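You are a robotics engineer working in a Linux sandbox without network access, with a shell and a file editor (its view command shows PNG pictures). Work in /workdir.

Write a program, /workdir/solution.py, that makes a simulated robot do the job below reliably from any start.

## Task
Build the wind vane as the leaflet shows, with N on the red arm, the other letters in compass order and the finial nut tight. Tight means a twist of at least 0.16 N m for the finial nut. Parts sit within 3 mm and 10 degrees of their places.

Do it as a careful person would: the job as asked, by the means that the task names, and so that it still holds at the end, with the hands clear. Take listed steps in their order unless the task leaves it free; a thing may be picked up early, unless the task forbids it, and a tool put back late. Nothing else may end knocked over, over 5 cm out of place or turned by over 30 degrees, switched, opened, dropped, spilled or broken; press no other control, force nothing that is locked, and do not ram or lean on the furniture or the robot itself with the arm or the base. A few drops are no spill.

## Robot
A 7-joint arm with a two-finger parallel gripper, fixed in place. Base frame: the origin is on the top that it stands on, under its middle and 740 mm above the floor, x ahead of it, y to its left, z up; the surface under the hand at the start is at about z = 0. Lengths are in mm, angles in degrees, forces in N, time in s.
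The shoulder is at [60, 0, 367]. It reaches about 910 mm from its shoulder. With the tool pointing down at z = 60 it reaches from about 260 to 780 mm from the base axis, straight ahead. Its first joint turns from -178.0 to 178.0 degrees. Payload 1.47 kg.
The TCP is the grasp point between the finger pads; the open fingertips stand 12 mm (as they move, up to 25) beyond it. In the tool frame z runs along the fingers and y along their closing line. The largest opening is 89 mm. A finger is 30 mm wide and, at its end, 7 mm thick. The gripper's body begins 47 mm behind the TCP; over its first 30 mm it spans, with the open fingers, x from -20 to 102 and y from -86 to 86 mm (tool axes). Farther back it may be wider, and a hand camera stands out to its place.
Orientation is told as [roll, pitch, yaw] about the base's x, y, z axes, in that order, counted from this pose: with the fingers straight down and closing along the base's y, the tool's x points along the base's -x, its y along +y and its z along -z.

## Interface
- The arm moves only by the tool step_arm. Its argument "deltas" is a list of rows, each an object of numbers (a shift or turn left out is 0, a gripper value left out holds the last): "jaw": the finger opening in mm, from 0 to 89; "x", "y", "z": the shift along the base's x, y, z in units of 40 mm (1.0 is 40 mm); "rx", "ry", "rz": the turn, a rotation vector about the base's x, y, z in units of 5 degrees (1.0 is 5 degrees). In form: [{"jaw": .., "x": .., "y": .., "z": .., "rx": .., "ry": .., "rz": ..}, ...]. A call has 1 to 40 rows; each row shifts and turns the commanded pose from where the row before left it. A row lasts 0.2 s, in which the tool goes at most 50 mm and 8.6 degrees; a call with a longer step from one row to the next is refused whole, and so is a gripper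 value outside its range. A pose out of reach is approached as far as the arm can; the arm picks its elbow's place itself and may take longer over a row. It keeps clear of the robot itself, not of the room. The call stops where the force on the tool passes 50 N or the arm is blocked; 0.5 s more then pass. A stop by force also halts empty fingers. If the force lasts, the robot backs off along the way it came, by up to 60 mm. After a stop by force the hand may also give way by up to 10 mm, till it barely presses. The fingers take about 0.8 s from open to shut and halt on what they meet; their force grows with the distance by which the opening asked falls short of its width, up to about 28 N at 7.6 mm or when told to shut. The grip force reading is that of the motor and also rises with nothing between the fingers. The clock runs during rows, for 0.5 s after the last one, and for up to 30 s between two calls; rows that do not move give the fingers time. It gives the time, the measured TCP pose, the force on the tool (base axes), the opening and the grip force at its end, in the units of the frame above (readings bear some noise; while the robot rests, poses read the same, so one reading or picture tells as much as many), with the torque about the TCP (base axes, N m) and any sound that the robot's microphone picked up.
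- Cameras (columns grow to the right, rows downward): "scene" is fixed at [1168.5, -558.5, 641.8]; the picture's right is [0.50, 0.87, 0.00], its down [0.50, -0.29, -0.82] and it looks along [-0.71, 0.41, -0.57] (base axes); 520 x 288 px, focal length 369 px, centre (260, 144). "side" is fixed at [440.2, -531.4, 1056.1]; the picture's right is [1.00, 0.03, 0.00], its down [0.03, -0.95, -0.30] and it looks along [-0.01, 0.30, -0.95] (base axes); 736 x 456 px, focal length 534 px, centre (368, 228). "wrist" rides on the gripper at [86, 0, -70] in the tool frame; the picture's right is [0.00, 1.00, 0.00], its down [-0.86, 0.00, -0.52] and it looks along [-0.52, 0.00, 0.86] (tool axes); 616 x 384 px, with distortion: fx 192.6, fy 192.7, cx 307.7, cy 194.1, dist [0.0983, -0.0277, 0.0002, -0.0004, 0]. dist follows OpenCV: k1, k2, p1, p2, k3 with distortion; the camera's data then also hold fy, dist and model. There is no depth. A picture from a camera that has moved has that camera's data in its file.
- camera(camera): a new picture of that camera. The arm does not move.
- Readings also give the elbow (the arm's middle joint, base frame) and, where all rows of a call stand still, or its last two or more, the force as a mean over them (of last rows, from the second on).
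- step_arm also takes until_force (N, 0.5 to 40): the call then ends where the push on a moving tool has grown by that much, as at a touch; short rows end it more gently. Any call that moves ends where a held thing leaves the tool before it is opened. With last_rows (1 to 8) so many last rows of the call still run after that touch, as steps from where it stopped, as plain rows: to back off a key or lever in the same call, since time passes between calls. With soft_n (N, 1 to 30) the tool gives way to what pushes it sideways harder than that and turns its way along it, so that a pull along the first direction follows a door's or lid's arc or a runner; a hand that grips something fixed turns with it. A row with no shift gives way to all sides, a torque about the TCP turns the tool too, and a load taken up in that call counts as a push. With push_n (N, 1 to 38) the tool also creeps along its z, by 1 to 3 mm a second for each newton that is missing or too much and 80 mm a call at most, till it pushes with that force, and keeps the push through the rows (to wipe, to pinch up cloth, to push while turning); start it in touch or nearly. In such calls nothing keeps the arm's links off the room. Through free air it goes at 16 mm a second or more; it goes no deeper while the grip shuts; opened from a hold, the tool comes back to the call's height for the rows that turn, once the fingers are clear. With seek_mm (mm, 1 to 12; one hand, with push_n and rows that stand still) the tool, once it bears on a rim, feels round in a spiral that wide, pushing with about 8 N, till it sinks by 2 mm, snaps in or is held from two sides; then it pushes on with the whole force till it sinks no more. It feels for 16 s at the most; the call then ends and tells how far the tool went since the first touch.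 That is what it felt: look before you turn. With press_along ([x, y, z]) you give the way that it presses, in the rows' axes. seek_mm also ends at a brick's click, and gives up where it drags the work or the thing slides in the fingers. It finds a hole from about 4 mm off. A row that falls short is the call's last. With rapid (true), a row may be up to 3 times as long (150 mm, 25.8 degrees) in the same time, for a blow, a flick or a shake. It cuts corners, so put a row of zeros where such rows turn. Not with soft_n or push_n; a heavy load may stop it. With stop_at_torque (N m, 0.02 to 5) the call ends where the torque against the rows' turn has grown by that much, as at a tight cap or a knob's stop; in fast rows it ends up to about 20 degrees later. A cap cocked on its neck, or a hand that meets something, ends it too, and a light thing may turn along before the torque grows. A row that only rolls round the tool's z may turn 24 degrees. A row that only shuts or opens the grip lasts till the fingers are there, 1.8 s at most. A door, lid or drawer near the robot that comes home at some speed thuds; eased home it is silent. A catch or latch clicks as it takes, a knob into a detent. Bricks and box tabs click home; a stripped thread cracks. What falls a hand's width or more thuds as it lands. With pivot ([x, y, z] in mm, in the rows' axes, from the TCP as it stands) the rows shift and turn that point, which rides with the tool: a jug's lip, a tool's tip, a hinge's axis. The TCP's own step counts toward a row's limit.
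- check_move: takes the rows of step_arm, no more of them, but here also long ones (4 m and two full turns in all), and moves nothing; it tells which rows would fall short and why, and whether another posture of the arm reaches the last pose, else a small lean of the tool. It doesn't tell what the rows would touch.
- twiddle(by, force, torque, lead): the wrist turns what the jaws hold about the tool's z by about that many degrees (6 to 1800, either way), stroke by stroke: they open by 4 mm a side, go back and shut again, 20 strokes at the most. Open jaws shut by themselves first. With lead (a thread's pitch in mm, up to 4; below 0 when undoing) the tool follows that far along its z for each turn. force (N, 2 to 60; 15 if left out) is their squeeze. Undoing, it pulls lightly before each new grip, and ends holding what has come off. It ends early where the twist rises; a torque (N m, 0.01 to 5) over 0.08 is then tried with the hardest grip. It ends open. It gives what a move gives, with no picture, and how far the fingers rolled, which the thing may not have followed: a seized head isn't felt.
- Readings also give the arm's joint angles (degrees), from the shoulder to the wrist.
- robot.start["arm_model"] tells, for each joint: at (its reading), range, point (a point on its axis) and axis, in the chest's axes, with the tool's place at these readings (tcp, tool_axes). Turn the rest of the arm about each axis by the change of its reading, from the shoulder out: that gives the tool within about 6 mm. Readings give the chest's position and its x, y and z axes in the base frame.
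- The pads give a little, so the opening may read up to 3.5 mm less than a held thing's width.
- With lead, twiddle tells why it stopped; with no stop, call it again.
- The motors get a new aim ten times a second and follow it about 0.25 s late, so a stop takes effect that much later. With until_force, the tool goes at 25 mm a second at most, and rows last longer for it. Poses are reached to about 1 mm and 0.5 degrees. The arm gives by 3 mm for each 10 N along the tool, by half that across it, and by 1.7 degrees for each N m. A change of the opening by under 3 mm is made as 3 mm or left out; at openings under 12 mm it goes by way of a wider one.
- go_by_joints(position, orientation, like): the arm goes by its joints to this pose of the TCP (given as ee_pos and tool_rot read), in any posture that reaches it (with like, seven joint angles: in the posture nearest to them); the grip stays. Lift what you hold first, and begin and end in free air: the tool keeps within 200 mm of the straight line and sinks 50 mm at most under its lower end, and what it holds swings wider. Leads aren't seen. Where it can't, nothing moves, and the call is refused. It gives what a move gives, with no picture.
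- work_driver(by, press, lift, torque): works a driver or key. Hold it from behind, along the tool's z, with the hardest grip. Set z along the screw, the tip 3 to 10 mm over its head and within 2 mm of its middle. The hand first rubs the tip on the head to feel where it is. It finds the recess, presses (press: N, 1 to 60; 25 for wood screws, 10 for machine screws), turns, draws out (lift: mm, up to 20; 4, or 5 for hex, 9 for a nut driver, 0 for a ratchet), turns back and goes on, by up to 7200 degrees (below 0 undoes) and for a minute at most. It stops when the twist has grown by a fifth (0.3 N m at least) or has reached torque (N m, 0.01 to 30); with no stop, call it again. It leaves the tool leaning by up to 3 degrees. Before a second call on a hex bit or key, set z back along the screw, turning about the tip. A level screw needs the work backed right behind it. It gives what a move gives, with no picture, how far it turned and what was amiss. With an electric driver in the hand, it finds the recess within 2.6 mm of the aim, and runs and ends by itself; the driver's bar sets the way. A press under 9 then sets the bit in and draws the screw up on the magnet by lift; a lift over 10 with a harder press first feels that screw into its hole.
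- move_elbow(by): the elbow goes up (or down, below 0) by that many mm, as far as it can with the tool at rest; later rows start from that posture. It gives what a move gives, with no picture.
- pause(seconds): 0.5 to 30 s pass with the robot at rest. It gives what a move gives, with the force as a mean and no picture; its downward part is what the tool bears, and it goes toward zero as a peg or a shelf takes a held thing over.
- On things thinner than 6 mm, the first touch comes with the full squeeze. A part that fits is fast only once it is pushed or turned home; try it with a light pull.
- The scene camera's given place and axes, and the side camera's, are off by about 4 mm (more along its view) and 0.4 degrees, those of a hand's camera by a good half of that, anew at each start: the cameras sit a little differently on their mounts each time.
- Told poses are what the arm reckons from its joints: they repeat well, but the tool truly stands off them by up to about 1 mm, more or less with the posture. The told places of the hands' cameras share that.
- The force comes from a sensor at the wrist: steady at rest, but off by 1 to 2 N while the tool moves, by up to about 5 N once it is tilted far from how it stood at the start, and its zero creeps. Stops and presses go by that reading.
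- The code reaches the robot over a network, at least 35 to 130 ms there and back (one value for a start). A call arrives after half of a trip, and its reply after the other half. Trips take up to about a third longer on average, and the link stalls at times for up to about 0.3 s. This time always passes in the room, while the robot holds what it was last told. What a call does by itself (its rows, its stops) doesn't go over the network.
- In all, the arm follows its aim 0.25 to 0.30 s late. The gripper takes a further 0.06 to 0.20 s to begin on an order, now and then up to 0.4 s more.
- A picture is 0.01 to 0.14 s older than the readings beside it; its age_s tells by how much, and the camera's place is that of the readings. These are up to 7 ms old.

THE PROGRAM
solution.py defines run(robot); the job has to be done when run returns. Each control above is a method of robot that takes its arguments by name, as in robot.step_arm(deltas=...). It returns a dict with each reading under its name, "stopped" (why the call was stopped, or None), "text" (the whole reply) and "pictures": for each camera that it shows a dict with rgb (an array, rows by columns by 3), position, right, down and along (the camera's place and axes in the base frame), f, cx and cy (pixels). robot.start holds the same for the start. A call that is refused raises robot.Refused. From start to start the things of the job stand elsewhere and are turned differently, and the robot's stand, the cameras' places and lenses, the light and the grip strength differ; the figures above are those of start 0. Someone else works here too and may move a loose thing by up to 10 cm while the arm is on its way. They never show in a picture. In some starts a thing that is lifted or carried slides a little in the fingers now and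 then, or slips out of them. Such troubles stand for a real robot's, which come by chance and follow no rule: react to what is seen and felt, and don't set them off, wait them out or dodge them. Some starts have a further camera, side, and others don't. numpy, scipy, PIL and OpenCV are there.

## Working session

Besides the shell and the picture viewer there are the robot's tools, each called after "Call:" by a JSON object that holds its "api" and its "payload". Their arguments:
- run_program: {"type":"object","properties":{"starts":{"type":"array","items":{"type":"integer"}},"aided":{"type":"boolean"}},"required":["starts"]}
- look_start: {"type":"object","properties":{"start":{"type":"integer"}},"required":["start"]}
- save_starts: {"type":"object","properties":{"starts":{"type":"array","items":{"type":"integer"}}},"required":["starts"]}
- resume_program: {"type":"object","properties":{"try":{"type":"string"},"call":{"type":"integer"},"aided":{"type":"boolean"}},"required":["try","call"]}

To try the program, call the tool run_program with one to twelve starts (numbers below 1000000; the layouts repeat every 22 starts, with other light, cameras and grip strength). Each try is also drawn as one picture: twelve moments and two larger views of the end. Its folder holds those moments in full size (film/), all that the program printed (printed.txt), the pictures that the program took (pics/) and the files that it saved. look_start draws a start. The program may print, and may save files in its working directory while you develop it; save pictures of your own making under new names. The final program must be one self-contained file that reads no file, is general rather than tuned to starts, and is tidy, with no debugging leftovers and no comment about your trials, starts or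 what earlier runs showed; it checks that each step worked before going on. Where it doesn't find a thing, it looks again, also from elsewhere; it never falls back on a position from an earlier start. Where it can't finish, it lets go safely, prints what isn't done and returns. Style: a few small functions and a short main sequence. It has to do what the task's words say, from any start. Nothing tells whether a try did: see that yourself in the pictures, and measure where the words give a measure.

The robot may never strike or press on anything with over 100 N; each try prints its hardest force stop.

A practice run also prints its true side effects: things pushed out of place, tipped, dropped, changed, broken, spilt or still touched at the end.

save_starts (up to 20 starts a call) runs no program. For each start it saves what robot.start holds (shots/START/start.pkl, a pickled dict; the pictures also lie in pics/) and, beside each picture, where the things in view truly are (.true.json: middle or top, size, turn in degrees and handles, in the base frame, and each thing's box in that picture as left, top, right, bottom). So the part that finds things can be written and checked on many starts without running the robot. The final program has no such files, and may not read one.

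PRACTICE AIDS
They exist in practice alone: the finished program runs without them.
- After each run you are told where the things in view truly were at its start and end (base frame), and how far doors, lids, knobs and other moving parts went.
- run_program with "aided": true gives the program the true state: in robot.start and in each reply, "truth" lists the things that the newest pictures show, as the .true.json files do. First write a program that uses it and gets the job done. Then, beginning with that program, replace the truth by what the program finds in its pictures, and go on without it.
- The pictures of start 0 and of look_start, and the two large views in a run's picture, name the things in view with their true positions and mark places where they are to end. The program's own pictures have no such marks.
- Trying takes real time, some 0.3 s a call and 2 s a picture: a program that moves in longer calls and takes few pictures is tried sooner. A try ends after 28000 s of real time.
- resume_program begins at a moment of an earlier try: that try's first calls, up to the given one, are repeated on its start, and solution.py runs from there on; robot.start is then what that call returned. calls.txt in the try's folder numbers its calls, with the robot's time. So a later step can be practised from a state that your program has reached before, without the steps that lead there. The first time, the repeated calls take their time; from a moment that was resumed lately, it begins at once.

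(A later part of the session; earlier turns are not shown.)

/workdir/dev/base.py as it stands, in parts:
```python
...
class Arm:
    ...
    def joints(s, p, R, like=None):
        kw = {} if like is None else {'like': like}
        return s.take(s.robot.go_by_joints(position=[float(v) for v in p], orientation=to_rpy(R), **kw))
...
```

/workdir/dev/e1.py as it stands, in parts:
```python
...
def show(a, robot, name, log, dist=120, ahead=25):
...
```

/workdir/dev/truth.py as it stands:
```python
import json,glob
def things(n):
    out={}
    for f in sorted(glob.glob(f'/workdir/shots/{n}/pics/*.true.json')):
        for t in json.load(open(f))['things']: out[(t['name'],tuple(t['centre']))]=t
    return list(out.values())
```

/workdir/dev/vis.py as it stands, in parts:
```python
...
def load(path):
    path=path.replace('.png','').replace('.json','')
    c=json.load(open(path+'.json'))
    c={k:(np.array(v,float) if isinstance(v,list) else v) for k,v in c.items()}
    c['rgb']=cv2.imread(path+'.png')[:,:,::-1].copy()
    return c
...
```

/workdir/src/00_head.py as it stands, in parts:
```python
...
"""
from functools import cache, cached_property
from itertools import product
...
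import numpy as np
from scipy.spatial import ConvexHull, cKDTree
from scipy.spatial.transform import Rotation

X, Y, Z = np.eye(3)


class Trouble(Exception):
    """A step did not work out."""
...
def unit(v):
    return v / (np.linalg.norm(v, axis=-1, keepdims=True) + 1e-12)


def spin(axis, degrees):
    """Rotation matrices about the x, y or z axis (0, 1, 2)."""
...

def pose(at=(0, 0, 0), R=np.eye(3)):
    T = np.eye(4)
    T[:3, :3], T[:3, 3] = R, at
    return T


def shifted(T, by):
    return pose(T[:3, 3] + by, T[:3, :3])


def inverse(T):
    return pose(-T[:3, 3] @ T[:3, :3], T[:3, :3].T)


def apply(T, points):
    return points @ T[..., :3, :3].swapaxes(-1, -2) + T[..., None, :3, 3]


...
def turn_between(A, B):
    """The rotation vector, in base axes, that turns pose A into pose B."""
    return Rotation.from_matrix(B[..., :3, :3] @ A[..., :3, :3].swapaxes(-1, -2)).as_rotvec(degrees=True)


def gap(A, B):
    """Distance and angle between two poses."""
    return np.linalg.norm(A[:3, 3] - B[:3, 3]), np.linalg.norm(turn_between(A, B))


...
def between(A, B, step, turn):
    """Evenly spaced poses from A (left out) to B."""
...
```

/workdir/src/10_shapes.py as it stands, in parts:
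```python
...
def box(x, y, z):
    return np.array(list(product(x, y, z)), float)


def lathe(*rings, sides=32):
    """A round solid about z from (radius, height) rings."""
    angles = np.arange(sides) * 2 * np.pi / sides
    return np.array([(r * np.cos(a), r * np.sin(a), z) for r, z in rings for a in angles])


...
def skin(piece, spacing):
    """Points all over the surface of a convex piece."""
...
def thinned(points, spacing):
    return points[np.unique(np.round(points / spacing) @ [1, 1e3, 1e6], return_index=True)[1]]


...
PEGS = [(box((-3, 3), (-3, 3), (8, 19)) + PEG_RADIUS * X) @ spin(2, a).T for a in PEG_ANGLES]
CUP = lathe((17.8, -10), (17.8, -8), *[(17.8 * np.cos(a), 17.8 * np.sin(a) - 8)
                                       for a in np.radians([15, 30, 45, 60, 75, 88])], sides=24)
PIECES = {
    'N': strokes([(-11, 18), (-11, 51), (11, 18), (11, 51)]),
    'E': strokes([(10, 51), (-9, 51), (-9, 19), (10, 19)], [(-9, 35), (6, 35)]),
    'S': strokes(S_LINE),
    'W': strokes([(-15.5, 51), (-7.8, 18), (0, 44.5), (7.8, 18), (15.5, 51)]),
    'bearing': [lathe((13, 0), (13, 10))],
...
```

View /workdir/dev/m.png

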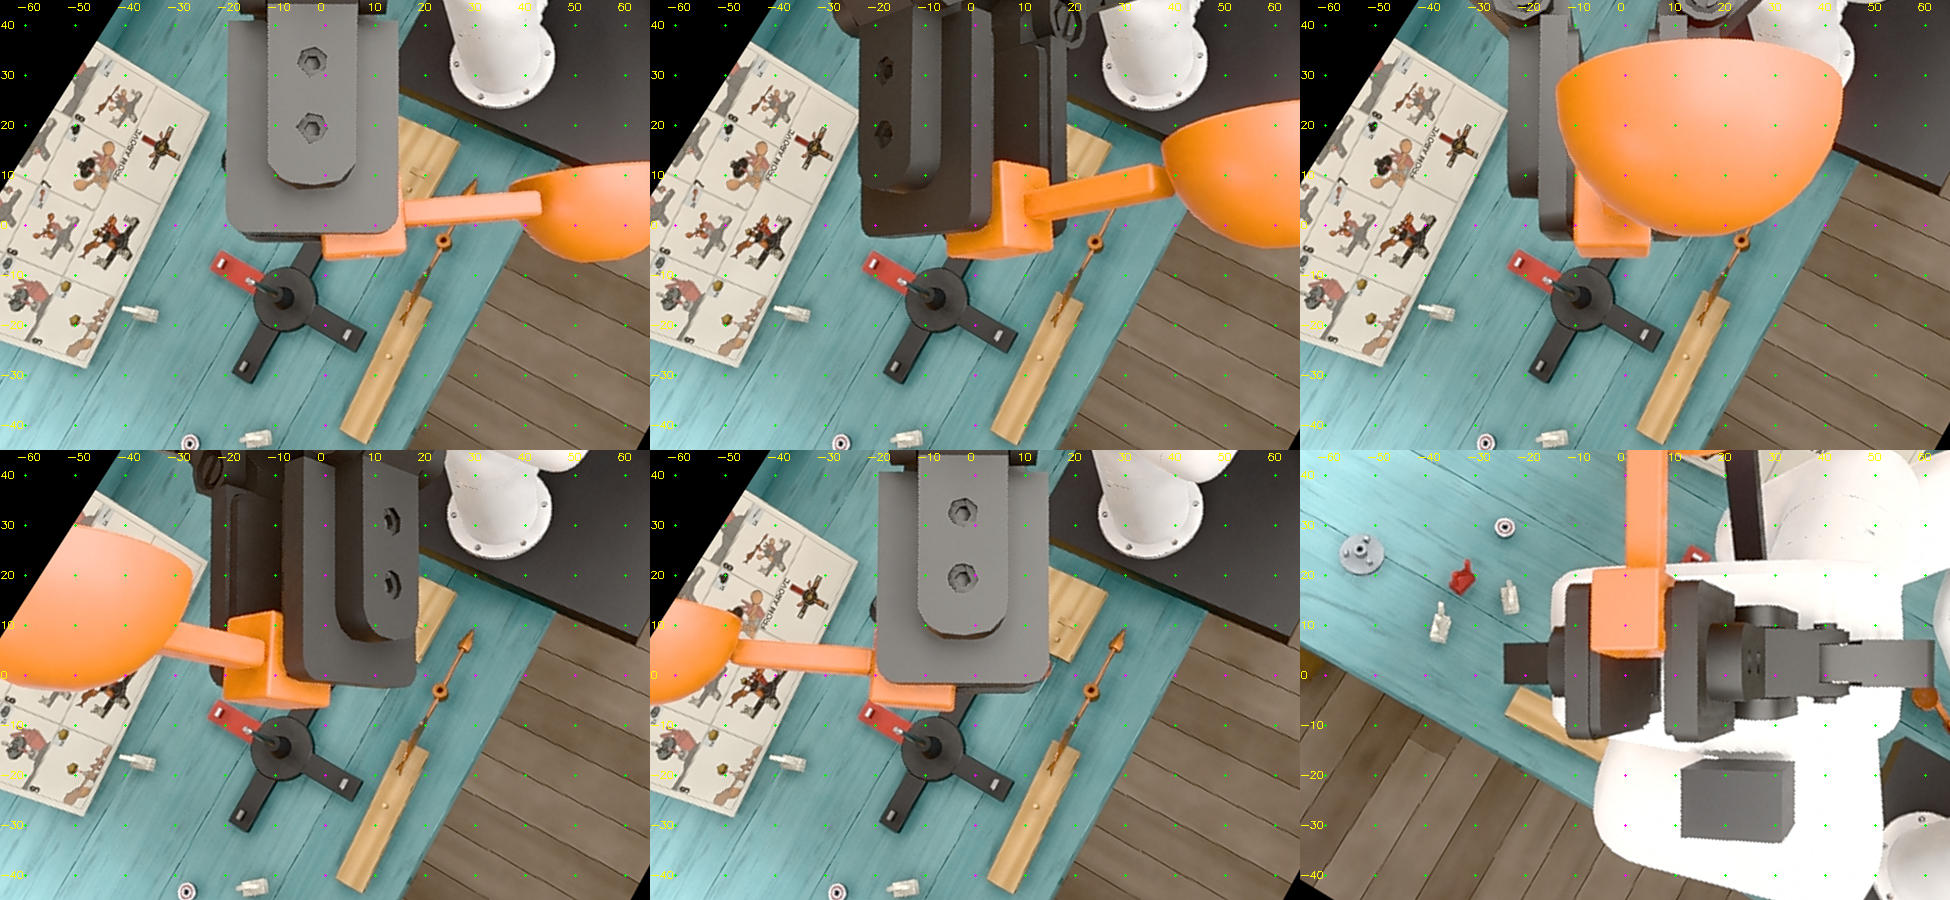

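```bash
cd /workdir; python - <<'EOF'
s=open('src/00_head.py').read()
s=s.replace("from scipy.spatial import ConvexHull, cKDTree\n","from scipy.sparse.csgraph import dijkstra\nfrom scipy.spatial import ConvexHull, cKDTree\n")
s=s.replace("X, Y, Z = np.eye(3)\n","X, Y, Z = np.eye(3)\nRANDOM = np.random.default_rng(1)\n")
s=s.replace('''def pose(at=(0, 0, 0), R=np.eye(3)):
    T = np.eye(4)
    T[:3, :3], T[:3, 3] = R, at
    return T


def shifted(T, by):
    return pose(T[:3, 3] + by, T[:3, :3])


def inverse(T):
    return pose(-T[:3, 3] @ T[:3, :3], T[:3, :3].T)
''','''def pose(at=(0, 0, 0), R=np.eye(3)):
    T = np.zeros(np.broadcast_shapes(np.shape(at)[:-1], R.shape[:-2]) + (4, 4))
    T[..., :3, :3], T[..., :3, 3], T[..., 3, 3] = R, at, 1
    return T


def yawed(degrees):
    return pose(R=spin(2, degrees))


def shifted(T, by):
    return pose(by) @ T


def backed(tool, by):
    return tool @ pose(-by * Z)
''')
s=s.replace("X, Y, Z = np.eye(3)\n","X, Y, Z = np.eye(3)\ninverse, norm = np.linalg.inv, np.linalg.norm\n")
s=s.replace("v / (np.linalg.norm(","v / (norm(").replace("return np.linalg.norm(A[:3, 3] - B[:3, 3]), np.linalg.norm(turn_between(A, B))","return norm(A[..., :3, 3] - B[..., :3, 3], axis=-1), norm(turn_between(A, B), axis=-1)")
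open('src/00_head.py','w').write(s)
s=open('src/10_shapes.py').read()
s=s.replace("np.linalg.norm","norm")
s=s.replace('''CUP = lathe((17.8, -10), (17.8, -8), *[(17.8 * np.cos(a), 17.8 * np.sin(a) - 8)
                                       for a in np.radians([15, 30, 45, 60, 75, 88])], sides=24)''','''CUP = lathe((17.8, -7.5), *[(17.8 * np.cos(a), 17.8 * np.sin(a) - 6)
                            for a in np.radians([0, 15, 30, 45, 60, 75, 88])], sides=24)''')
s+='''

def kind(name):
    return name.split()[0]


@cache
def surface(name):
    size = np.ptp(np.vstack(PIECES[kind(name)]), axis=0)
    return np.vstack([skin(piece, max(2, np.median(size) / 40)) for piece in PIECES[kind(name)]])
'''
open('src/10_shapes.py','w').write(s)
EOF
cat > src/20_reach.py <<'EOF'


# ---------------------------------------------------------------- the robot's shape and reach

SHOULDER = np.array([60, 0, 367.])
UPPER, FORE, HAND = np.array([(52.5, 0, 293), (-77.5, 0, 342.5), (-76, 0, 246.8)])
JOINT_MIN = np.array([-168, -100, -168, 36, -168, -88, -168])
JOINT_MAX = np.array([168, 100, 168, 174, 168, 135, 168])
DOWN = np.diag([-1., 1, -1])
STAND = np.vstack([skin(piece, 8) for piece in (
    box((-148, 143), (-138, 223), (62, 108)), lathe((115, 0), (115, 70)),
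    lathe((75, 100), (75, 420)) + (60, 0, 0), lathe((50, 100), (50, 900)) + (-110, 175, 0))])


def frames(q):
    """The poses of the seven joints in the postures q; the last is the tool's."""
    R, at, found = np.eye(3), SHOULDER, []
    for i, link in enumerate((0 * Z, 0 * Z, 0 * Z, UPPER, FORE, 0 * Z, HAND)):
        at = at + R @ link
        R = R @ spin(2 - i % 2, q[..., i] + 180 * (i == 6))
        found.append(pose(at, R))
    return np.stack(found, -3)


def postures(tool):
    """Postures that reach a pose, for many angles of the last joint."""
    q7 = np.arange(JOINT_MIN[6], JOINT_MAX[6], 3.)
    R6 = tool[:3, :3] @ spin(2, 180 - q7)
    span = tool[:3, 3] - R6 @ HAND - SHOULDER
    bend = ((span ** 2).sum(1) - UPPER @ UPPER - FORE @ FORE) / (2 * norm(UPPER) * norm(FORE))
    q4 = np.degrees(np.arccos(np.clip(bend, -1, 1)) + np.arccos(unit(UPPER) @ unit(FORE)))
    sin, _, cos = unit(spin(1, -q4) @ UPPER + FORE).T[..., None]
    u, y6 = unit(span), R6[:, :, 1]
    rise = (u * y6).sum(1, keepdims=True)
    across = unit(y6 - u * rise)
    share = -cos / sin * rise / np.sqrt(1.000001 - rise ** 2)
    found = []
    for side, flip in product((1, -1), (1, -1)):
        aside = side * np.sqrt(np.clip(1 - share ** 2, 0, 1)) * np.cross(u, across)
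        z4 = cos * u + sin * (share * across + aside)
        x4 = (u - cos * z4) / sin
        R4 = np.stack([x4, np.cross(z4, x4), z4], -1)
        R3, W = R4 @ spin(1, -q4), R4.swapaxes(1, 2) @ R6
        q1, q3 = np.arctan2(flip * R3[:, 1, 2], flip * R3[:, 0, 2]), np.arctan2(flip * R3[:, 2, 1], -flip * R3[:, 2, 0])
        q5, q6 = np.arctan2(-W[:, 0, 1], W[:, 1, 1]), np.arctan2(-W[:, 2, 0], W[:, 2, 2])
        q2 = flip * np.arccos(np.clip(R3[:, 2, 2], -1, 1))
        q = np.column_stack([*np.degrees([q1, q2, q3]), q4, *np.degrees([q5, q6]), q7])
        found.append(q[(abs(bend) < 1) & (abs(share[:, 0]) < 1) & (slack(q) > 0)])
    return np.vstack(found)


def slack(q):
    """How far the joints are from their limits."""
    return np.minimum(q - JOINT_MIN, JOINT_MAX - q).min(-1)


def in_reach(tools):
    x, y, z = np.moveaxis(apply(inverse(tools), SHOULDER[None])[..., 0, :], -1, 0)
    return np.hypot(np.hypot(x, y) + HAND[0], z + HAND[2]) < 640


def track(q, goal):
    """The postures that q turn into when the tool goes to a goal nearby with the least motion."""
    for _ in range(3):
        F = frames(q)
        axes = np.stack([F[:, i, :3, 2 - i % 2] for i in range(7)], 1)
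        J = np.dstack([np.cross(axes, F[:, 6:, :3, 3] - F[:, :, :3, 3]), 300 * axes])
        miss = np.hstack([goal[..., :3, 3] - F[:, 6, :3, 3], 300 * np.radians(turn_between(F[:, 6], goal))])
        q = q + np.degrees(J @ np.linalg.solve(J.swapaxes(1, 2) @ J + 25 * np.eye(6), miss[..., None]))[..., 0]
    return q


def tip(opening):
    """How far the fingertips stand beyond the TCP."""
    return np.sqrt(55 ** 2 - (opening / 2 - 9) ** 2) - 29.6


def balls(x, y, z, radius):
    return np.array([(*at, radius) for at in product(x, y, z)], float)


BODY = np.vstack([
    balls((-4, 4), (-32, -16, 0, 16, 32), [-67], 20), balls([0], (-16, 16), (-105, -130, -155, -180), 42),
    balls([-44], [0], (-100, -115), 22), balls([90], [0], [-83], 30), balls([60], [0], [-108], 22)])
LINKS = {2: np.vstack([balls([30], [0], [190], 70), balls([52], [0], [293], 95)]),
         3: np.vstack([balls([-77], [0], range(40, 290, 60), 68), balls([-77], [0], [342], 88)]),
         6: balls([0], [0], (-215, -255, -295), 55)}


@cache
def hand_balls(opening):
    """The hand as balls in the tool's frame: rows of x, y, z and radius."""
    side, end, both = opening / 2, tip(opening), np.array([-1, 1])
    return np.vstack([
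        BODY, balls(np.linspace(-12.5, 12.5, 6), both * (side + 3.5), end - 3.5 - 5 * np.arange(8), 3.5),
        balls((-3, 3), both * (side + 6.5), end - 17.5 - 7 * np.arange(5), 6.5),
        balls([0], both * (side + 20), [end - 56], 15), balls([0], both * (0.7 * side + 41), (end - 68, end - 85), 15)])


def load_balls(name, held):
    points = thinned(apply(held, surface(name)), 7)
    return np.column_stack([points, np.full(len(points), 2)])


class Space:
    """The free room among some things, above a floor."""

    def __init__(self, things, floor=0, stand=STAND):
        self.tree = cKDTree(np.vstack([stand, *[apply(T, surface(name)) for name, T in things.items()]]))
        self.floor = floor

    def room(self, poses, shape):
        """The gap round a shape of balls, for each of its poses; it is told up to 20 mm."""
        gaps = np.full(poses.shape[:-2], 20.)
        for group in filter(len, (shape[shape[:, 3] < 10], shape[shape[:, 3] >= 10])):
            centres = apply(poses, group[:, :3])
            near = self.tree.query(centres, distance_upper_bound=group[:, 3].max() + 20)[0]
            gaps = np.minimum(gaps, (np.minimum(near, centres[..., 2] - self.floor) - group[:, 3]).min(-1))
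        return gaps

    def arm_room(self, q):
        F = frames(q)
        upper_arm = apply(F[..., 2, :, :], LINKS[2][:, :3])[..., None, :]
        body = apply(F[..., 6, :, :], BODY[::3, :3])[..., None, :, :]
        return np.min([norm(upper_arm - body, axis=-1).min((-1, -2)) - 140,
                       *[self.room(F[..., i, :, :], shape) for i, shape in LINKS.items()]], 0)

    def whole_room(self, q, shape):
        return np.minimum(self.arm_room(q), self.room(frames(q)[..., 6, :, :], shape))

    def ways(self, *path):
        """The postures from which the arm can follow a path, and how awkward each one is."""
        first = q = postures(path[0])
        ease = slack(q)
        for A, B in zip(path, path[1:] + path[-1:]):
            for goal in between(A, B, 30, 10) if len(q) else ():
                q = track(q, goal)
                ease = np.where(gap(frames(q)[:, 6], goal)[0] < 0.5, np.minimum(ease, slack(q)), 0)
            good = (ease > 0) & (self.arm_room(q) > 10)
            first, q, ease = first[good], q[good], ease[good]
        good = self.arm_room(first) > 10
        first, ease = first[good], ease[good]
        return first, 6 * np.maximum(20 - ease, 0) + 1.5 * np.maximum(abs(first[:, 1]) - 70, 0)


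def joint_steps(a, b, degrees):
    """Evenly spaced postures from a (left out) to b."""
    count = int((abs(b - a) * (1, 1, 1, 1, 0.7, 0.7, 0.5)).max() / degrees) + 1
    return np.linspace(a, b, count + 1)[1:]


def route(space, shape, start, goals, awkward):
    """Postures that lead from start to one of the goals by free, straight moves of the joints."""
    weights = np.array([1.2, 1.5, 1, 1, 0.7, 0.7, 0.4])
    best = np.argsort(norm((goals - start) * weights, axis=1) + awkward)[:36:3]
    layers = [np.vstack([start, goals[best]])]
    for _ in range(5):
        layers.append(track(layers[-1], shifted(frames(layers[-1])[:, 6], 45 * Z)))
    mixed = layers[3][0] + RANDOM.random((300, 1)) * (RANDOM.choice(layers[3][1:], 300) - layers[3][0])
    vias = np.vstack([*layers[1:], mixed + RANDOM.normal(0, 22, mixed.shape)])
    nodes = np.vstack([layers[0], vias[(slack(vias) > -5) & (space.whole_room(vias, shape) > 18)]])
    margin = np.minimum(space.whole_room(nodes, shape) - 1.5, 12)
    lengths = norm((nodes[:, None] - nodes) * weights, axis=2) + 20
    checked = set()
    for _ in range(400):
        far, before = dijkstra(lengths, indices=0, return_predecessors=True)
        path = [1 + np.argmin(far[1:1 + len(best)] + awkward[best])]
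        if np.isinf(far[path[0]]):
            break
        while path[0]:
            path.insert(0, before[path[0]])
        for a, b in set(zip(path, path[1:])) - checked:
            checked.add((a, b))
            steps = joint_steps(nodes[a], nodes[b], 1.2)
            if any((space.whole_room(part, shape) < min(margin[[a, b]])).any() for part in (steps[::-6], steps)):
                lengths[a, b] = 0
        if lengths[path[:-1], path[1:]].all():
            return nodes[path]
    raise Trouble('no free way for the arm')
EOF
cat > src/30_grips.py <<'EOF'


# ---------------------------------------------------------------- ways to hold and to move a part

Hold = namedtuple('Hold', 'tool width opening cost')
Plan = namedtuple('Plan', 'hold place')


def round_sites(height, width, cost):
    return [(height * Z, spin(2, a) @ Y, width, 8, cost) for a in range(0, 180, 15)]


# Where a part can be pinched: middle, closing line, width, best depth of the pads, and a cost.
SITES = {
    **dict.fromkeys('NESW', [(34 * Z, Y, 5.5, 14, 0), (9 * Z, Y, 18, 6, 10), (9 * Z, X, 30, 6, 15)]),
    'bearing': round_sites(5.5, 26, 0),
    'hub': round_sites(4.5, 54, 0),
    'scoop': [(7 * Z, Y, 15, 5, 0), (7 * Z, Z, 14, 5, 0),
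              *[((52, -5.5, 19), spin(1, a) @ X, 35.6, 6, 15) for a in (0, 12, 24, 60, 90, 120, 150)]],
    'cover': round_sites(19, 19, 0) + round_sites(2, 54, 30),
    'vane': [(12 * Z, Y, 20, 8, 0), (11 * Z, Z, 22, 6, 20)],
    'nut': round_sites(10, 28, 0),
}
ENTRY = {**dict.fromkeys('NESW', 10), 'scoop': 12}
HOVER = 45


@cache
def holds(part):
    """All holds of a kind of part in which only the pads touch it, as arrays."""
    own, found = Space({part: pose()}, -np.inf, np.empty((0, 3))), []
    for middle, across, width, best_depth, cost in SITES[part]:
        ahead = unit(np.cross(across, np.cross(across, Z + 1e-6 * X)))
        for sign, side, depth in product((1, -1), (0, -6, 6, -11, 11), best_depth + np.array([-4, -2, 0, 3])):
            axes = np.column_stack([np.cross(sign * across, ahead), sign * across, ahead])
            tools = pose(middle, axes @ spin(1, np.arange(0, 360, 10))) @ pose((side, 0, depth - tip(width)))
            tools = tools[own.room(tools, hand_balls(width + 3)) > 1]
            found += [(T, width, width + 12, cost + abs(side) + 2 * abs(depth - best_depth)) for T in tools]
    return Hold(*map(np.array, zip(*found)))


def lean(tools):
    return np.degrees(np.arccos(np.clip(-tools[..., 2, 2], -1, 1)))


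def pose_cost(tools):
    """Low for a tool that stands steeply, with level pads and its camera above; endless out of reach."""
    cost = lean(tools) ** 2 / 120 + 25 * abs(tools[..., 2, 1]) + 30 * np.maximum(-tools[..., 2, 0], 0)
    return np.where(in_reach(tools) & (lean(tools) < 72), cost, np.inf)


def squeeze_cost(space, tools, options):
    """Low for holds with room for the hand, both open and shut; endless for those without."""
    cost = np.full(len(tools), np.inf)
    for width, opening in set(zip(options.width, options.opening)):
        rows = np.flatnonzero(options.width == width)
        for shape, least in ((BODY, 5), (hand_balls(width), 1), (hand_balls(opening), 1)):
            room = space.room(tools[rows], shape)
            rows, room = rows[room > least], room[room > least]
        cost[rows] = 5 * np.maximum(5 - room, 0)
    return cost


def some(options, rows):
    return Hold(*[column[rows] for column in options])


def pick_path(tool):
    return backed(tool, HOVER), tool, shifted(tool, HOVER * Z)


def place_path(tool, drop):
    return shifted(tool, drop * Z), tool, backed(tool, HOVER)


def pick_options(space, name, lying):
    """The holds that the hand has room for where the part lies."""
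    options = holds(kind(name))
    options = some(options, np.isfinite(pose_cost(lying @ options.tool)))
    tools = lying @ options.tool
    options = options._replace(cost=options.cost + pose_cost(tools) + squeeze_cost(space, tools, options))
    return some(options, np.isfinite(options.cost))


def plans(space, options, lying, places, extra, drop):
    """Yields pairs of a hold and a place that the arm can manage, the best first."""
    @cache
    def pickable(row):
        return len(space.ways(*pick_path(lying @ options.tool[row]))[0])

    cost = options.cost[:, None] + pose_cost(places @ options.tool[:, None]) + extra
    order = np.argsort(cost, axis=None)[:np.isfinite(cost).sum()]
    for first in range(0, min(len(order), 30000), 1000):
        rows, spots = np.unravel_index(order[first:first + 1000], cost.shape)
        tools = places[spots] @ options.tool[rows]
        total = cost[rows, spots] + squeeze_cost(space, tools, some(options, rows))
        for i in np.argsort(total)[:min(np.isfinite(total).sum(), 60)]:
            path, hold = place_path(tools[i], drop), some(options, rows[i])
            swept = np.array(between(*path[:2], 10, 10) + between(*path[1:], 10, 10))
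            if (space.room(swept, hand_balls(hold.opening)).min() > 1 and pickable(rows[i])
                    and len(space.ways(*path)[0])):
                yield Plan(hold, places[spots[i]])
EOF
sed -i 's/^from functools import/from collections import namedtuple\nfrom functools import/' src/00_head.py
cat > dev/lib.py <<'EOF'
import sys,glob,pickle,time,json
sys.path.insert(0,'/workdir/dev')
for _f in sorted(glob.glob('/workdir/src/*.py')): exec(compile(open(_f).read(),_f,'exec'))
exec(compile(open('/workdir/dev/truthpose.py').read(),'truthpose','exec'))
from truth import things as saved_things
np.set_printoptions(precision=2,suppress=True,linewidth=200)
def save(p,im): cv2.imwrite(p,np.ascontiguousarray(im[:,:,::-1]))
EOF
cat > dev/truthpose.py <<'EOF'
TRUE_NAMES = {'north letter':'N','east letter':'E','south letter':'S','west letter':'W','ball bearing':'bearing','cup hub':'hub','wind scoop':'scoop','hub cover':'cover','fish vane':'vane','finial nut':'nut','compass cross':'cross','leaflet':'leaflet','cup board':'board','vane rest':'rest'}
def true_poses(things):
    out = {}; k = 0
    for t in things:
        n = TRUE_NAMES.get(t['name'])
        if n is None: continue
        pts = np.vstack(PIECES[n]); mid = (pts.min(0) + pts.max(0)) / 2
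        if n == 'board': mid = np.array([0, 0, 10.])
        R = spin(2, t['yaw'])
        if n == 'scoop':
            k += 1; n = f'scoop {k}'
            if t['tilt'] > 60:
                ext = t['foot_top_z'][1] - t['foot_top_z'][0]
                R = R @ (spin(0, 90) if ext < 23 else spin(1, -(ext - 20) / 77 * 57.3) @ spin(0, -90))
        if n == 'vane': R = R @ spin(1, t['tilt'])
        out[n] = pose(np.array(t['centre']) - R @ mid, R)
    return out
EOF
cat > /tmp/t1.py <<'EOF'
exec(open('/workdir/dev/lib.py').read())
for k in SITES:
    t=time.time(); h=holds(k); print(k,len(h.cost),{float(w):int((h.width==w).sum()) for w in set(h.width)},round(time.time()-t,2))
q=np.array([-71.9, 42.3, 86.2, 120.2, -47.4, 65.7, -142.8]); T=frames(q)[6]; print(T)
Q=postures(T); print(len(Q), gap(frames(Q)[:,6],T)[0].max())
for a in (0,12,24,-12,-24): print(a, spin(1,a)@X)
EOF
python /tmp/t1.py
```

```text
N 3334 {18.0: 1440, 5.5: 454, 30.0: 1440} 0.4
E 3334 {18.0: 1440, 5.5: 454, 30.0: 1440} 0.43
S 3334 {18.0: 1440, 5.5: 454, 30.0: 1440} 0.51
W 3066 {18.0: 1440, 5.5: 454, 30.0: 1172} 0.5
bearing 17280 {26.0: 17280} 0.82
hub 17280 {54.0: 17280} 1.85
scoop 7434 {35.6: 5016, 14.0: 1128, 15.0: 1290} 1.38
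cover 21532 {19.0: 4252, 54.0: 17280} 5.08
vane 1806 {20.0: 862, 22.0: 944} 0.45
nut 17280 {28.0: 17280} 1.51
[[ -1.     0.     0.   533.44]
 [  0.     1.     0.    28.03]
 [ -0.     0.    -1.   241.82]
 [  0.     0.     0.     1.  ]]
97 5.2602236296235964e-05
0 [1. 0. 0.]
12 [ 0.98  0.   -0.21]
24 [ 0.91  0.   -0.41]
-12 [0.98 0.   0.21]
-24 [0.91 0.   0.41]
```

```bash
cd /workdir; cat > src/35_seats.py <<'EOF'


HEIGHTS = {'bearing': 48, 'hub': 58, 'cover': 80, 'vane': 110, 'nut': 132}


def seats(things, name):
    """The poses in which a part may end, and a cost for those that the leaflet does not show."""
    cross = things['cross']
    if name in TABS:
        turns = yawed([0, 180] if name == 'W' else [0])
        return cross @ pose((*np.multiply(TABS[name], TAB_RADIUS), ARM_TOP)) @ turns, 0
    if kind(name) == 'scoop':
        return things['hub'] @ yawed([PEG_ANGLES[int(name[-1]) - 1]]) @ pose((PEG_RADIUS, 0, 8)), 0
    turns = np.arange(0, 360, 30)
    extra = {'hub': 60 * (turns % 120 > 0), 'vane': 60 * (turns > 0)}.get(name, 0)
    return cross @ pose(HEIGHTS[name] * Z, spin(2, turns)), extra


def drop_of(name):
    """From how far above its seat a part is lowered."""
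    return 10 + (MAST_TOP - HEIGHTS[name] if name in HEIGHTS else ENTRY[kind(name)])
EOF
cat > /tmp/t2.py <<'EOF'
exec(open('/workdir/dev/lib.py').read())
ORDER=['N','E','W','S','bearing','hub','scoop 1','scoop 2','scoop 3','cover','vane','nut']
for n in map(int,sys.argv[1:]):
    th=true_poses(saved_things(n)); out=[]; q=np.array(pickle.load(open(f'/workdir/shots/{n}/start.pkl','rb'))['joint angles'])
    for name in ORDER:
        if name not in th: out.append(name+':missing'); continue
        t=time.time()
        sp=Space({k:v for k,v in th.items() if k!=name})
        op=pick_options(sp,name,th[name])
        if name=='nut':
            k=(op.tool[:,2,2]<-.999)&(norm(op.tool[:,:2,3],axis=1)<.1); op0=op; op=some(op,k)
        pl,ex=seats(th,name)
        p=next(plans(sp,op,th[name],pl,ex,drop_of(name)),None) if len(op.cost) else None
        if p is None:
            o=pick_options(sp,name,th[name]); rows=np.argsort(o.cost)[:100]
            ok=any(len(sp.ways(*pick_path(th[name]@o.tool[r]))[0]) for r in rows)
            out.append(f'{name}:NONE({len(o.cost)},{ok})'); th[name]=pl[0]; continue
        t1=time.time()-t; t=time.time()
        g=th[name]@p.hold.tool; pt=p.place@p.hold.tool
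        try:
            r=route(Space(th),hand_balls(p.hold.opening),q,*sp.ways(*pick_path(g))); q=r[-1]
            for A,B in zip(pick_path(g),pick_path(g)[1:]):
                for G in between(A,B,20,5): q=track(q[None],G)[0]
            r2=route(sp,np.vstack([hand_balls(p.hold.width),load_balls(name,inverse(p.hold.tool))]),q,*sp.ways(*place_path(pt,drop_of(name)))); q=r2[-1]
            hops=sum(len(joint_steps(a,b,45)) for R_ in(r,r2) for a,b in zip(R_,R_[1:]))
        except Trouble: hops='NOWAY'
        out.append(f'{name[:2]}:w{p.hold.width:.0f} {lean(g):.0f}/{lean(pt):.0f} h{hops} {t1:.0f}+{time.time()-t:.0f}s'); th[name]=p.place
    print(n,' | '.join(out),flush=True)
EOF
(timeout 550 python /tmp/t2.py 0 1 2 3 4 5 6 7 8 9 10 > /tmp/a.txt 2>&1 &  timeout 550 python /tmp/t2.py 11 12 13 14 15 16 17 18 19 20 21 > /tmp/b.txt 2>&1; wait); cat /tmp/a.txt /tmp/b.txt
```

```text
0 N:w6 0/0 h5 1+1s | E:w6 0/0 h7 1+1s | W:w6 0/0 h4 1+1s | S:w6 0/0 h6 1+1s | bearing:NONE(216,True) | hub:NONE(0,False) | sc:w36 40/50 h6 3+1s | sc:w15 10/10 h5 1+2s | scoop 3:NONE(753,True) | co:w19 0/0 h5 8+2s | va:w20 0/0 h5 2+1s | nut:NONE(269,True)
1 N:w6 0/0 h5 1+1s | E:w6 0/0 h5 1+1s | W:w6 0/0 h6 0+3s | S:w6 0/0 h3 1+1s | bearing:NONE(202,True) | hub:NONE(0,False) | sc:w36 20/70 h8 1+1s | sc:w36 44/71 h5 2+1s | sc:w36 30/60 h6 1+0s | co:w19 0/0 h7 3+1s | va:w20 6/0 h3 1+1s | nu:w28 0/0 h5 2+0s
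2 N:w6 0/0 h4 0+1s | E:w6 0/0 h5 1+1s | W:w6 10/10 h5 0+1s | S:NONE(3,True) | bearing:NONE(8,True) | hub:NONE(0,False) | sc:w36 20/20 h5 1+0s | sc:w36 59/32 h7 1+1s | sc:w36 60/30 h8 1+1s | co:w19 0/0 h8 2+0s | va:w20 0/0 h3 1+0s | nu:w28 0/0 h5 2+0s
3 N:w6 0/0 h5 0+0s | E:w6 0/0 h6 0+1s | W:w6 0/0 h6 0+2s | S:w6 30/30 h4 0+1s | bearing:NONE(48,True) | hub:NONE(0,False) | sc:w36 30/60 h6 3+1s | sc:w36 44/71 h7 1+2s | scoop 3:NONE(561,True) | co:w19 0/0 h4 3+1s | vane:NONE(0,False) | nu:w28 0/0 h8 1+1s
4 N:w6 0/0 h5 0+0s | E:w30 10/10 h5 0+1s | W:NONE(5,False) | S:w6 0/0 h4 0+0s | bearing:NONE(212,True) | hub:NONE(0,False) | sc:w36 30/60 h6 1+0s | sc:w15 0/0 h6 3+1s | sc:w36 60/30 h6 1+1s | co:w19 0/0 h7 2+1s | va:w20 0/0 h6 1+1s | nu:w28 0/0 h9 2+1s
5 N:w6 0/0 h6 0+0s | E:w6 0/0 h6 0+1s | W:w6 0/0 h5 1+1s | S:w6 10/10 h3 0+0s | bearing:NONE(191,True) | hub:NONE(0,False) | sc:w36 20/70 h5 0+1s | sc:w36 40/50 h7 1+1s | scoop 3:NONE(859,True) | co:w19 0/0 h6 1+0s | va:w20 0/0 h7 1+0s | nu:w28 0/0 h5 2+0s
6 N:w6 10/10 h6 0+1s | E:NONE(132,True) | W:w6 0/0 h4 0+0s | S:w6 0/0 h3 1+1s | bearing:NONE(188,True) | hub:NONE(0,False) | sc:w36 30/60 h5 2+1s | sc:w36 30/60 h7 1+2s | sc:w36 60/30 h7 2+1s | co:w19 10/10 h6 1+0s | va:w20 0/0 h5 1+0s | nu:w28 0/0 h5 1+0s
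7 N:w6 0/0 h5 1+1s | E:w6 0/0 h5 1+1s | W:w6 0/0 h7 1+0s | S:w6 0/0 h9 1+1s | bearing:NONE(200,True) | hub:NONE(0,False) | sc:w36 40/50 h5 1+1s | sc:w36 31/60 h5 1+1s | sc:w36 20/70 h7 1+1s | co:w19 20/20 h7 1+1s | va:w20 10/10 h4 1+1s | nu:w28 0/0 h6 1+1s
8 N:w6 0/0 h4 0+1s | E:w6 0/0 h5 1+0s | W:w6 0/0 h6 0+1s | S:w6 10/10 h6 0+0s | bearing:NONE(216,True) | hub:NONE(0,False) | sc:w36 30/60 h7 1+1s | scoop 2:NONE(145,True) | scoop 3:NONE(270,True) | co:w19 0/0 h5 2+1s | va:w20 0/0 h5 1+1s | nu:w28 0/0 h6 2+1s
9 N:w6 0/0 h4 0+0s | E:w6 0/0 h6 1+1s | W:w6 10/10 h6 0+2s | S:w6 0/0 h6 1+1s | bearing:NONE(194,True) | hub:NONE(0,False) | sc:w36 30/60 h6 1+1s | scoop 2:NONE(198,True) | scoop 3:NONE(1392,True) | co:w19 0/0 h7 3+1s | va:w20 0/0 h5 2+1s | nu:w28 0/0 h5 2+1s
10 N:w6 0/0 h4 0+0s | E:w6 0/0 h5 1+1s | W:w6 0/0 h4 0+1s | S:w6 0/0 h4 1+0s | bearing:NONE(210,True) | hub:NONE(0,False) | sc:w36 32/60 h7 1+1s | sc:w36 40/50 h7 2+1s | scoop 3:NONE(628,True) | co:w19 0/0 h5 2+1s | va:w20 0/0 h5 2+1s | nut:NONE(232,True)
11 N:w6 0/0 h6 2+1s | E:w6 0/0 h6 1+0s | W:w6 0/0 h8 1+1s | S:w6 0/0 h7 1+0s | bearing:NONE(0,False) | hub:NONE(0,False) | scoop 1:NONE(122,True) | scoop 2:NONE(302,True) | sc:w15 10/10 h6 1+1s | co:w19 0/0 h6 7+1s | va:w20 0/0 h3 1+0s | nu:w28 0/0 h6 2+0s
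12 N:w6 20/20 h6 0+1s | E:w6 0/0 h4 1+2s | W:w6 0/0 h7 0+3s | S:w6 0/0 h5 0+1s | bearing:NONE(201,True) | hub:NONE(0,False) | sc:w36 30/60 h6 1+1s | sc:w36 30/60 h6 1+1s | sc:w36 60/30 h5 3+1s | co:w19 0/0 h6 2+1s | va:w20 10/10 h5 0+0s | nu:w28 0/0 h6 2+0s
13 N:w6 0/0 h4 0+0s | E:w30 40/40 h6 0+1s | W:w6 0/0 h7 0+1s | S:w6 0/0 h6 0+0s | bearing:NONE(119,True) | hub:NONE(0,False) | sc:w36 60/30 h6 1+0s | sc:w36 30/60 h6 1+1s | scoop 3:NONE(1389,True) | co:w19 0/0 h4 5+1s | va:w20 10/10 h4 2+1s | nut:NONE(172,True)
14 N:NONE(0,False) | E:w6 20/20 h7 0+1s | W:w6 0/0 h5 0+4s | S:w6 0/0 h6 1+1s | bearing:NONE(36,True) | hub:NONE(0,False) | sc:w36 19/72 h4 1+0s | sc:w36 23/70 h7 1+0s | sc:w36 60/30 h4 0+0s | co:w19 0/0 h6 2+0s | va:w20 0/0 h6 1+0s | nu:w28 0/0 h5 1+0s
15 N:w6 0/0 h7 0+0s | E:w6 20/20 h7 0+1s | W:w6 0/0 h8 0+4s | S:w6 50/50 h6 0+1s | bearing:NONE(191,True) | hub:NONE(0,False) | sc:w36 30/60 h6 2+3s | sc:w36 30/60 h5 1+1s | sc:w36 66/62 h6 2+1s | co:w19 0/0 h6 1+1s | va:w20 0/0 h4 2+1s | nu:w28 0/0 h4 2+1s
16 N:w6 0/0 h3 1+0s | E:w6 10/10 h6 0+1s | W:w6 0/0 h4 1+1s | S:w6 0/0 h7 1+2s | bearing:NONE(210,True) | hub:NONE(0,False) | scoop 1:NONE(904,True) | scoop 2:NONE(0,False) | scoop 3:NONE(244,True) | co:w19 0/0 h5 1+0s | va:w20 0/0 h4 1+0s | nu:w28 0/0 h6 1+0s
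17 N:w6 0/0 h5 0+1s | E:w6 0/0 h6 1+1s | W:w6 0/0 h6 0+1s | S:w6 0/0 h5 0+0s | bearing:NONE(176,True) | hub:NONE(0,False) | sc:w15 10/10 h4 1+0s | sc:w36 30/60 h5 1+1s | scoop 3:NONE(604,True) | co:w19 0/0 h5 1+0s | va:w20 0/0 h4 1+0s | nu:w28 0/0 h5 1+0s
18 N:w6 0/0 h5 0+1s | E:w6 10/10 h6 0+1s | W:w6 0/0 h5 1+1s | S:w6 0/0 h6 1+1s | bearing:NONE(208,True) | hub:NONE(0,False) | sc:w36 44/71 h7 1+3s | sc:w36 44/71 h5 0+5s | sc:w36 29/61 h5 2+1s | co:w19 30/30 h6 1+1s | va:w20 0/0 h5 1+0s | nu:w28 0/0 h5 1+0s
Traceback (most recent call last):
  File "/tmp/t2.py", line 12, in <module>
    pl,ex=seats(th,name)
          ~~~~~^^^^^^^^^
  File "/workdir/src/35_seats.py", line 8, in seats
    cross = things['cross']
            ~~~~~~^^^^^^^^^
KeyError: 'cross'
```

```bash
cd /workdir; python - <<'EOF'
s=open('src/30_grips.py').read()
a=s.index('def round_sites'); b=s.index('ENTRY =')
s=s[:a]+'''def round_sites(height, width, depths, cost=0):
    return [(height * Z, spin(2, a) @ Y, width, depths, cost) for a in range(0, 180, 15)]


# Where a part can be pinched: middle, closing line, width, how deep the pads go (best first), cost.
SITES = {
    **dict.fromkeys('NESW', [(34 * Z, Y, 5.5, (14, 9, 4), 0), (10 * Z, Y, 18, (6, 4), 10), (10 * Z, X, 30, (6, 4), 15)]),
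    'bearing': round_sites(5.2, 26, (3.5,)),
    'hub': round_sites(5.2, 54, (3.5,)),
    'scoop': [(7 * Z, Y, 15, (5, 3.5), 0), (7 * Z, Z, 14, (5, 3.5), 0),
              *[((52, -5.5, 19), spin(1, a) @ X, 35.6, (7, 5.5, 4), 15) for a in (0, 12, 24, 60, 90, 120, 150)]],
    'cover': round_sites(19, 19, (8, 5)) + round_sites(2, 54, (7, 3.5), 30),
    'vane': [(12 * Z, Y, 20, (8, 4), 0), (11 * Z, Z, 22, (6, 4), 20)],
    'nut': round_sites(10, 28, (6, 4)),
}
'''+s[b:]
s=s.replace("for middle, across, width, best_depth, cost in","for middle, across, width, depths, cost in")
s=s.replace("(0, -6, 6, -11, 11), best_depth + np.array([-4, -2, 0, 3]))","(0, -6, 6, -10, 10, -12.5, 12.5), depths)").replace("2 * abs(depth - best_depth)","2 * (depths[0] - depth)")
open('src/30_grips.py','w').write(s)
s=open('src/35_seats.py').read()
s=s.replace("""        return things['hub'] @ yawed([PEG_ANGLES[int(name[-1]) - 1]]) @ pose((PEG_RADIUS, 0, 8)), 0
""","""        pegs = things['hub'] @ yawed(PEG_ANGLES) @ pose((PEG_RADIUS, 0, 8))
        others = np.array([T for other, T in things.items() if other != name])
        return np.array([peg for peg in pegs if gap(peg, others)[0].min() > 10]), 0
""")
open('src/35_seats.py','w').write(s)
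EOF
cat > /tmp/t2.py <<'EOF'
exec(open('/workdir/dev/lib.py').read())
ORDER=['N','E','W','S','bearing','hub','scoop 1','scoop 2','scoop 3','cover','vane','nut']
for n in map(int,sys.argv[1:]):
    th=true_poses(saved_things(n)); out=[]
    if 'cross' not in th: continue
    for name in ORDER:
        if name not in th: out.append(name+':missing'); continue
        t=time.time()
        sp=Space({k:v for k,v in th.items() if k!=name})
        op=pick_options(sp,name,th[name])
        if name=='nut':
            k=(op.tool[:,2,2]<-.999)&(norm(op.tool[:,:2,3],axis=1)<.1); op0=op; op=some(op,k)
        pl,ex=seats(th,name)
        p=next(plans(sp,op,th[name],pl,ex,drop_of(name)),None) if len(op.cost) else None
        if p is None:
            o=pick_options(sp,name,th[name]); rows=np.argsort(o.cost)[:100]
            ok=any(len(sp.ways(*pick_path(th[name]@o.tool[r]))[0]) for r in rows)
            out.append(f'{name}:NONE({len(o.cost)},{ok})'); th[name]=pl[0]; continue
        g=th[name]@p.hold.tool; pt=p.place@p.hold.tool
        if lean(g)>1 or lean(pt)>1: out.append(f'{name[:2]}:w{p.hold.width:.0f} {lean(g):.0f}/{lean(pt):.0f} {time.time()-t:.0f}s')
        th[name]=p.place
    print(n,' | '.join(out),flush=True)
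EOF
(timeout 550 python /tmp/t2.py 0 1 2 3 4 5 6 7 8 9 10 > /tmp/a.txt 2>&1 &  timeout 550 python /tmp/t2.py 11 12 13 14 15 16 17 18 19 20 21 > /tmp/b.txt 2>&1; wait); cat /tmp/a.txt /tmp/b.txt
```

```text
0 be:w26 30/30 1s | hu:w54 30/30 1s | sc:w36 20/70 3s | sc:w15 10/10 1s | sc:w36 44/71 0s | nut:NONE(333,True)
1 be:w26 30/30 1s | hu:w54 30/30 0s | sc:w36 20/70 1s | scoop 2:NONE(754,True) | sc:w36 30/60 1s | va:w20 6/0 2s
2 W:w6 10/10 0s | S:NONE(1,True) | be:w26 30/30 0s | hu:w54 30/30 0s | sc:w36 10/10 1s | sc:w36 59/32 1s | sc:w36 30/60 1s
3 S:w6 30/30 0s | be:w26 30/30 0s | hu:w54 30/30 0s | sc:w36 30/60 4s | scoop 2:NONE(1555,True) | sc:w36 30/60 1s | vane:NONE(0,False)
4 E:w30 10/10 0s | W:NONE(3,False) | be:w26 30/30 1s | hu:w54 30/30 0s | sc:w36 30/60 2s | sc:w36 20/20 3s | sc:w36 30/60 1s
5 S:w6 10/10 0s | be:w26 30/30 1s | hu:w54 30/30 0s | sc:w36 20/70 1s | sc:w36 40/50 1s | sc:w36 44/71 0s
6 E:NONE(181,True) | be:w26 30/30 1s | hu:w54 30/30 1s | sc:w36 30/60 2s | sc:w36 30/60 1s | sc:w36 60/30 2s | co:w19 10/10 1s
7 be:w26 30/30 1s | hu:w54 30/30 0s | sc:w36 30/60 1s | sc:w36 51/40 1s | sc:w36 50/40 1s | co:w19 20/20 1s | va:w20 10/10 1s
8 S:w6 10/10 0s | be:w26 30/30 1s | hu:w54 30/30 0s | sc:w36 30/60 1s | scoop 2:NONE(159,True) | scoop 3:NONE(269,True)
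9 W:w6 10/10 0s | be:w26 30/30 1s | hu:w54 30/30 0s | sc:w36 30/60 2s | sc:w36 30/60 1s | scoop 3:NONE(1415,True)
10 be:w26 30/30 1s | hu:w54 30/30 1s | sc:w36 32/60 1s | sc:w36 40/50 2s | sc:w36 44/71 0s | nut:NONE(274,True)
11 be:w26 40/40 0s | hu:w54 30/30 1s | scoop 1:NONE(106,True) | sc:w36 47/64 1s | sc:w15 10/10 1s
12 N:w6 20/20 0s | be:w26 30/30 1s | hu:w54 50/50 0s | sc:w36 30/60 2s | sc:w36 30/60 2s | sc:w36 60/30 4s | va:w20 10/10 0s
13 E:w30 40/40 0s | be:w26 30/30 1s | hu:w54 30/30 0s | sc:w36 60/30 1s | sc:w36 30/60 1s | scoop 3:NONE(1410,True) | va:w20 10/10 2s | nut:NONE(206,True)
14 N:NONE(0,False) | E:w6 30/30 0s | be:w26 30/30 0s | hu:w54 30/30 0s | sc:w36 19/72 1s | sc:w36 26/70 1s | sc:w36 60/30 0s
15 E:w6 20/20 0s | S:w6 40/40 0s | be:w26 30/30 1s | hu:w54 30/30 0s | sc:w36 30/60 2s | sc:w36 30/60 1s | sc:w36 66/62 3s
16 E:w6 10/10 0s | be:w26 30/30 1s | hu:w54 30/30 0s | sc:w36 19/72 0s | scoop 2:NONE(0,False) | scoop 3:NONE(239,True)
17 be:w26 30/30 1s | hu:w54 30/30 0s | sc:w15 10/10 1s | sc:w36 30/60 2s | scoop 3:NONE(633,True)
18 E:w6 10/10 0s | be:w26 30/30 1s | hu:w54 30/30 0s | sc:w36 44/71 1s | sc:w36 44/71 0s | sc:w36 29/61 2s | co:w19 30/30 1s
20 W:w6 30/30 0s | S:w6 10/10 0s | be:w26 30/30 1s | hu:w54 30/30 0s | sc:w36 20/70 1s | sc:w36 30/60 1s | sc:w36 30/60 1s
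21 be:w26 30/30 1s | hu:w54 30/30 1s | sc:w36 50/40 1s | sc:w36 30/60 0s | scoop 3:NONE(251,True) | nut:NONE(197,True)
```

```bash
cd /workdir; cat > src/40_arm.py <<'EOF'


# ---------------------------------------------------------------- driving the arm

class Arm:
    """The arm with its newest readings."""

    def __init__(self, robot):
        self.robot = robot
        self.note(robot.start)

    def note(self, reply):
        """Takes the readings of a reply and tells why its call was stopped, if it was."""
        turn = Rotation.from_euler('xyz', reply['tool_rot'], degrees=True).as_matrix()
        self.tool = pose(reply['ee_pos'], turn @ DOWN)
        self.joints = np.array(reply['joint angles'])
        self.opening, self.force = reply['gripper_width'], np.array(reply['wrist_force'])
        self.reply = reply
        return reply['stopped']

    def rows(self, goal, step):
        count = min(len(between(self.tool, goal, step, 6)), 40)
        change = np.r_[(goal - self.tool)[:3, 3] / 40, turn_between(self.tool, goal) / 5] / count
        return [dict(zip(('x', 'y', 'z', 'rx', 'ry', 'rz'), change.tolist()))] * count

    def move(self, goal, step=20, **options):
        """Goes straight to a pose."""
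        return self.note(self.robot.step_arm(deltas=self.rows(goal, step), **options))

    def jaws(self, opening):
        return self.note(self.robot.step_arm(deltas=[{'jaw': float(min(opening, 89))}]))

    def hop(self, q):
        """Goes by the joints to a posture nearby."""
        goal = frames(q)[6]
        angles = Rotation.from_matrix(goal[:3, :3] @ DOWN).as_euler('xyz', degrees=True)
        return self.note(self.robot.go_by_joints(position=goal[:3, 3].tolist(), orientation=angles.tolist(),
                                                 like=q.tolist()))

    def travel(self, space, shape, *path):
        """Goes round everything to the start of a path, in a posture that can follow it."""
        goals, awkward = space.ways(*path)
        nodes = route(space, shape, self.joints, goals, awkward)
        for a, b in zip(nodes, nodes[1:]):
            for q in joint_steps(a, b, 45):
                stop = self.hop(q)
                if stop:
                    raise Trouble(stop)
EOF
cat > dev/p1.py <<'EOF'

import pickle
LOG = open('log.txt', 'w')
def log(*a): print(*a, file=LOG, flush=True)
np.set_printoptions(precision=2, suppress=True, linewidth=200)
PICS = []
def snap(arm, tag, held=None):
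    r = arm.robot.camera(camera='wrist')
    PICS.append(dict(tag=tag, pic=r['pictures']['wrist'], tool=arm.tool.copy(), opening=arm.opening, truth=r['truth'], held=held))
def truth(robot):
    out = {}
    for cam in ('scene', 'wrist'):
        for t in robot.camera(camera=cam)['truth']: out[(t['name'], tuple(t['centre']))] = t
    return list(out.values())
def state(arm, tag, ref=None):
    log(f'{tag:14s} t={arm.reply["clock"]:.0f}', arm.tool[:3, 3] - (0 if ref is None else ref[:3, 3]), 'F', arm.force, 'w', arm.opening, arm.reply['stopped'] or '')
def show(robot, name):
    log('   true', [(t['centre'], t['yaw'], t['tilt']) for t in truth(robot) if TRUE_NAMES.get(t['name']) in (kind(name), 'cross', 'hub' if 'scoop' in name else '')])

def run(robot):
    arm = Arm(robot)
    arm.move(shifted(arm.tool, 90 * Z))
    th = true_poses(truth(robot)); log(list(th))
    for name in ['N', 'E', 'W', 'S', 'bearing', 'hub', 'scoop 1', 'scoop 2', 'scoop 3', 'cover', 'vane', 'nut']:
        now = true_poses(truth(robot))
        for k, T in now.items():
            if kind(k) != 'scoop' and (k in ('cross', 'hub', name) or k not in th): th[k] = T
        if name not in th: continue
        sp = Space({k: v for k, v in th.items() if k != name})
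        op = pick_options(sp, name, th[name])
        if name == 'nut': op = some(op, (op.tool[:, 2, 2] < -.999) & (norm(op.tool[:, :2, 3], axis=1) < .1))
        pl, ex = seats(th, name)
        p = next(plans(sp, op, th[name], pl, ex, drop_of(name)), None) if len(op.cost) else None
        if p is None: log(name, 'NO PLAN'); continue
        g, pt = th[name] @ p.hold.tool, p.place @ p.hold.tool
        log('=====', name, p.hold.width, round(lean(g)), round(lean(pt)))
        path = pick_path(g)
        arm.jaws(p.hold.opening)
        arm.travel(Space(th), hand_balls(p.hold.opening), *path); state(arm, 'hover', path[0]); snap(arm, name + ' hover')
        arm.move(g, 8, until_force=5); state(arm, 'down', g); snap(arm, name + ' around')
        arm.jaws(0); state(arm, 'shut', g); held = inverse(arm.tool) @ th[name]; held[1, 3] = inverse(p.hold.tool)[1, 3]
        arm.move(path[2], 10); state(arm, 'lift', g); snap(arm, name + ' lifted', held)
        if arm.opening < 2: continue
        pt = p.place @ inverse(held); path = place_path(pt, drop_of(name))
        arm.travel(sp, np.vstack([hand_balls(p.hold.width), load_balls(name, held)]), *path)
        arm.move(path[0]); state(arm, 'above', pt); snap(arm, name + ' above', held); show(robot, name)
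        stop = arm.move(shifted(path[0], -6 * Z), 3); state(arm, 'near', pt); snap(arm, name + ' near', held)
        stop = arm.move(shifted(pt, -2 * Z), 4, until_force=3); state(arm, 'touch', pt)
        arm.note(robot.pause(seconds=0.5)); state(arm, 'pause', pt)
        if name == 'nut':
            for k in range(3):
                arm.note(robot.twiddle(by=360 if k == 0 else 1800, force=15, torque=0.22, lead=1.25)); state(arm, 'twiddle', pt); log(arm.reply['text'][-700:]); show(robot, name)
                if arm.reply['stopped']: break
        else:
            if arm.tool[2, 3] - pt[2, 3] > 2:
                arm.note(robot.step_arm(deltas=[{}] * 3, push_n=12, seek_mm=4, press_along=[0, 0, -1])); state(arm, 'seek', pt); log(arm.reply['text'][-400:])
                if arm.tool[2, 3] - pt[2, 3] > 2:
                    arm.move(shifted(arm.tool, (pt[2, 3] - arm.tool[2, 3] - 3) * Z), 4, until_force=6); state(arm, 'again', pt)
            arm.move(shifted(arm.tool, -6 * Z), 1, until_force=10); state(arm, 'push', pt)
            arm.note(robot.step_arm(deltas=[{}] * 3)); state(arm, 'zero rows', pt)
            arm.jaws(p.hold.opening); state(arm, 'open', pt)
        arm.move(backed(arm.tool, HOVER), 10, until_force=8); state(arm, 'back', pt); snap(arm, name + ' done'); show(robot, name)
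        th[name] = p.place
        pickle.dump(PICS, open('pics.pkl', 'wb'))
EOF
cat > dev/build.sh <<'EOF'
#!/bin/bash
# usage: build.sh [extra files appended]
cd /workdir; cat src/*.py "$@" > solution.py; python -m py_compile solution.py; rm -rf __pycache__; wc -l solution.py
EOF
chmod +x dev/build.sh; dev/build.sh dev/truthpose.py dev/p1.py
```

```text
611 solution.py
```

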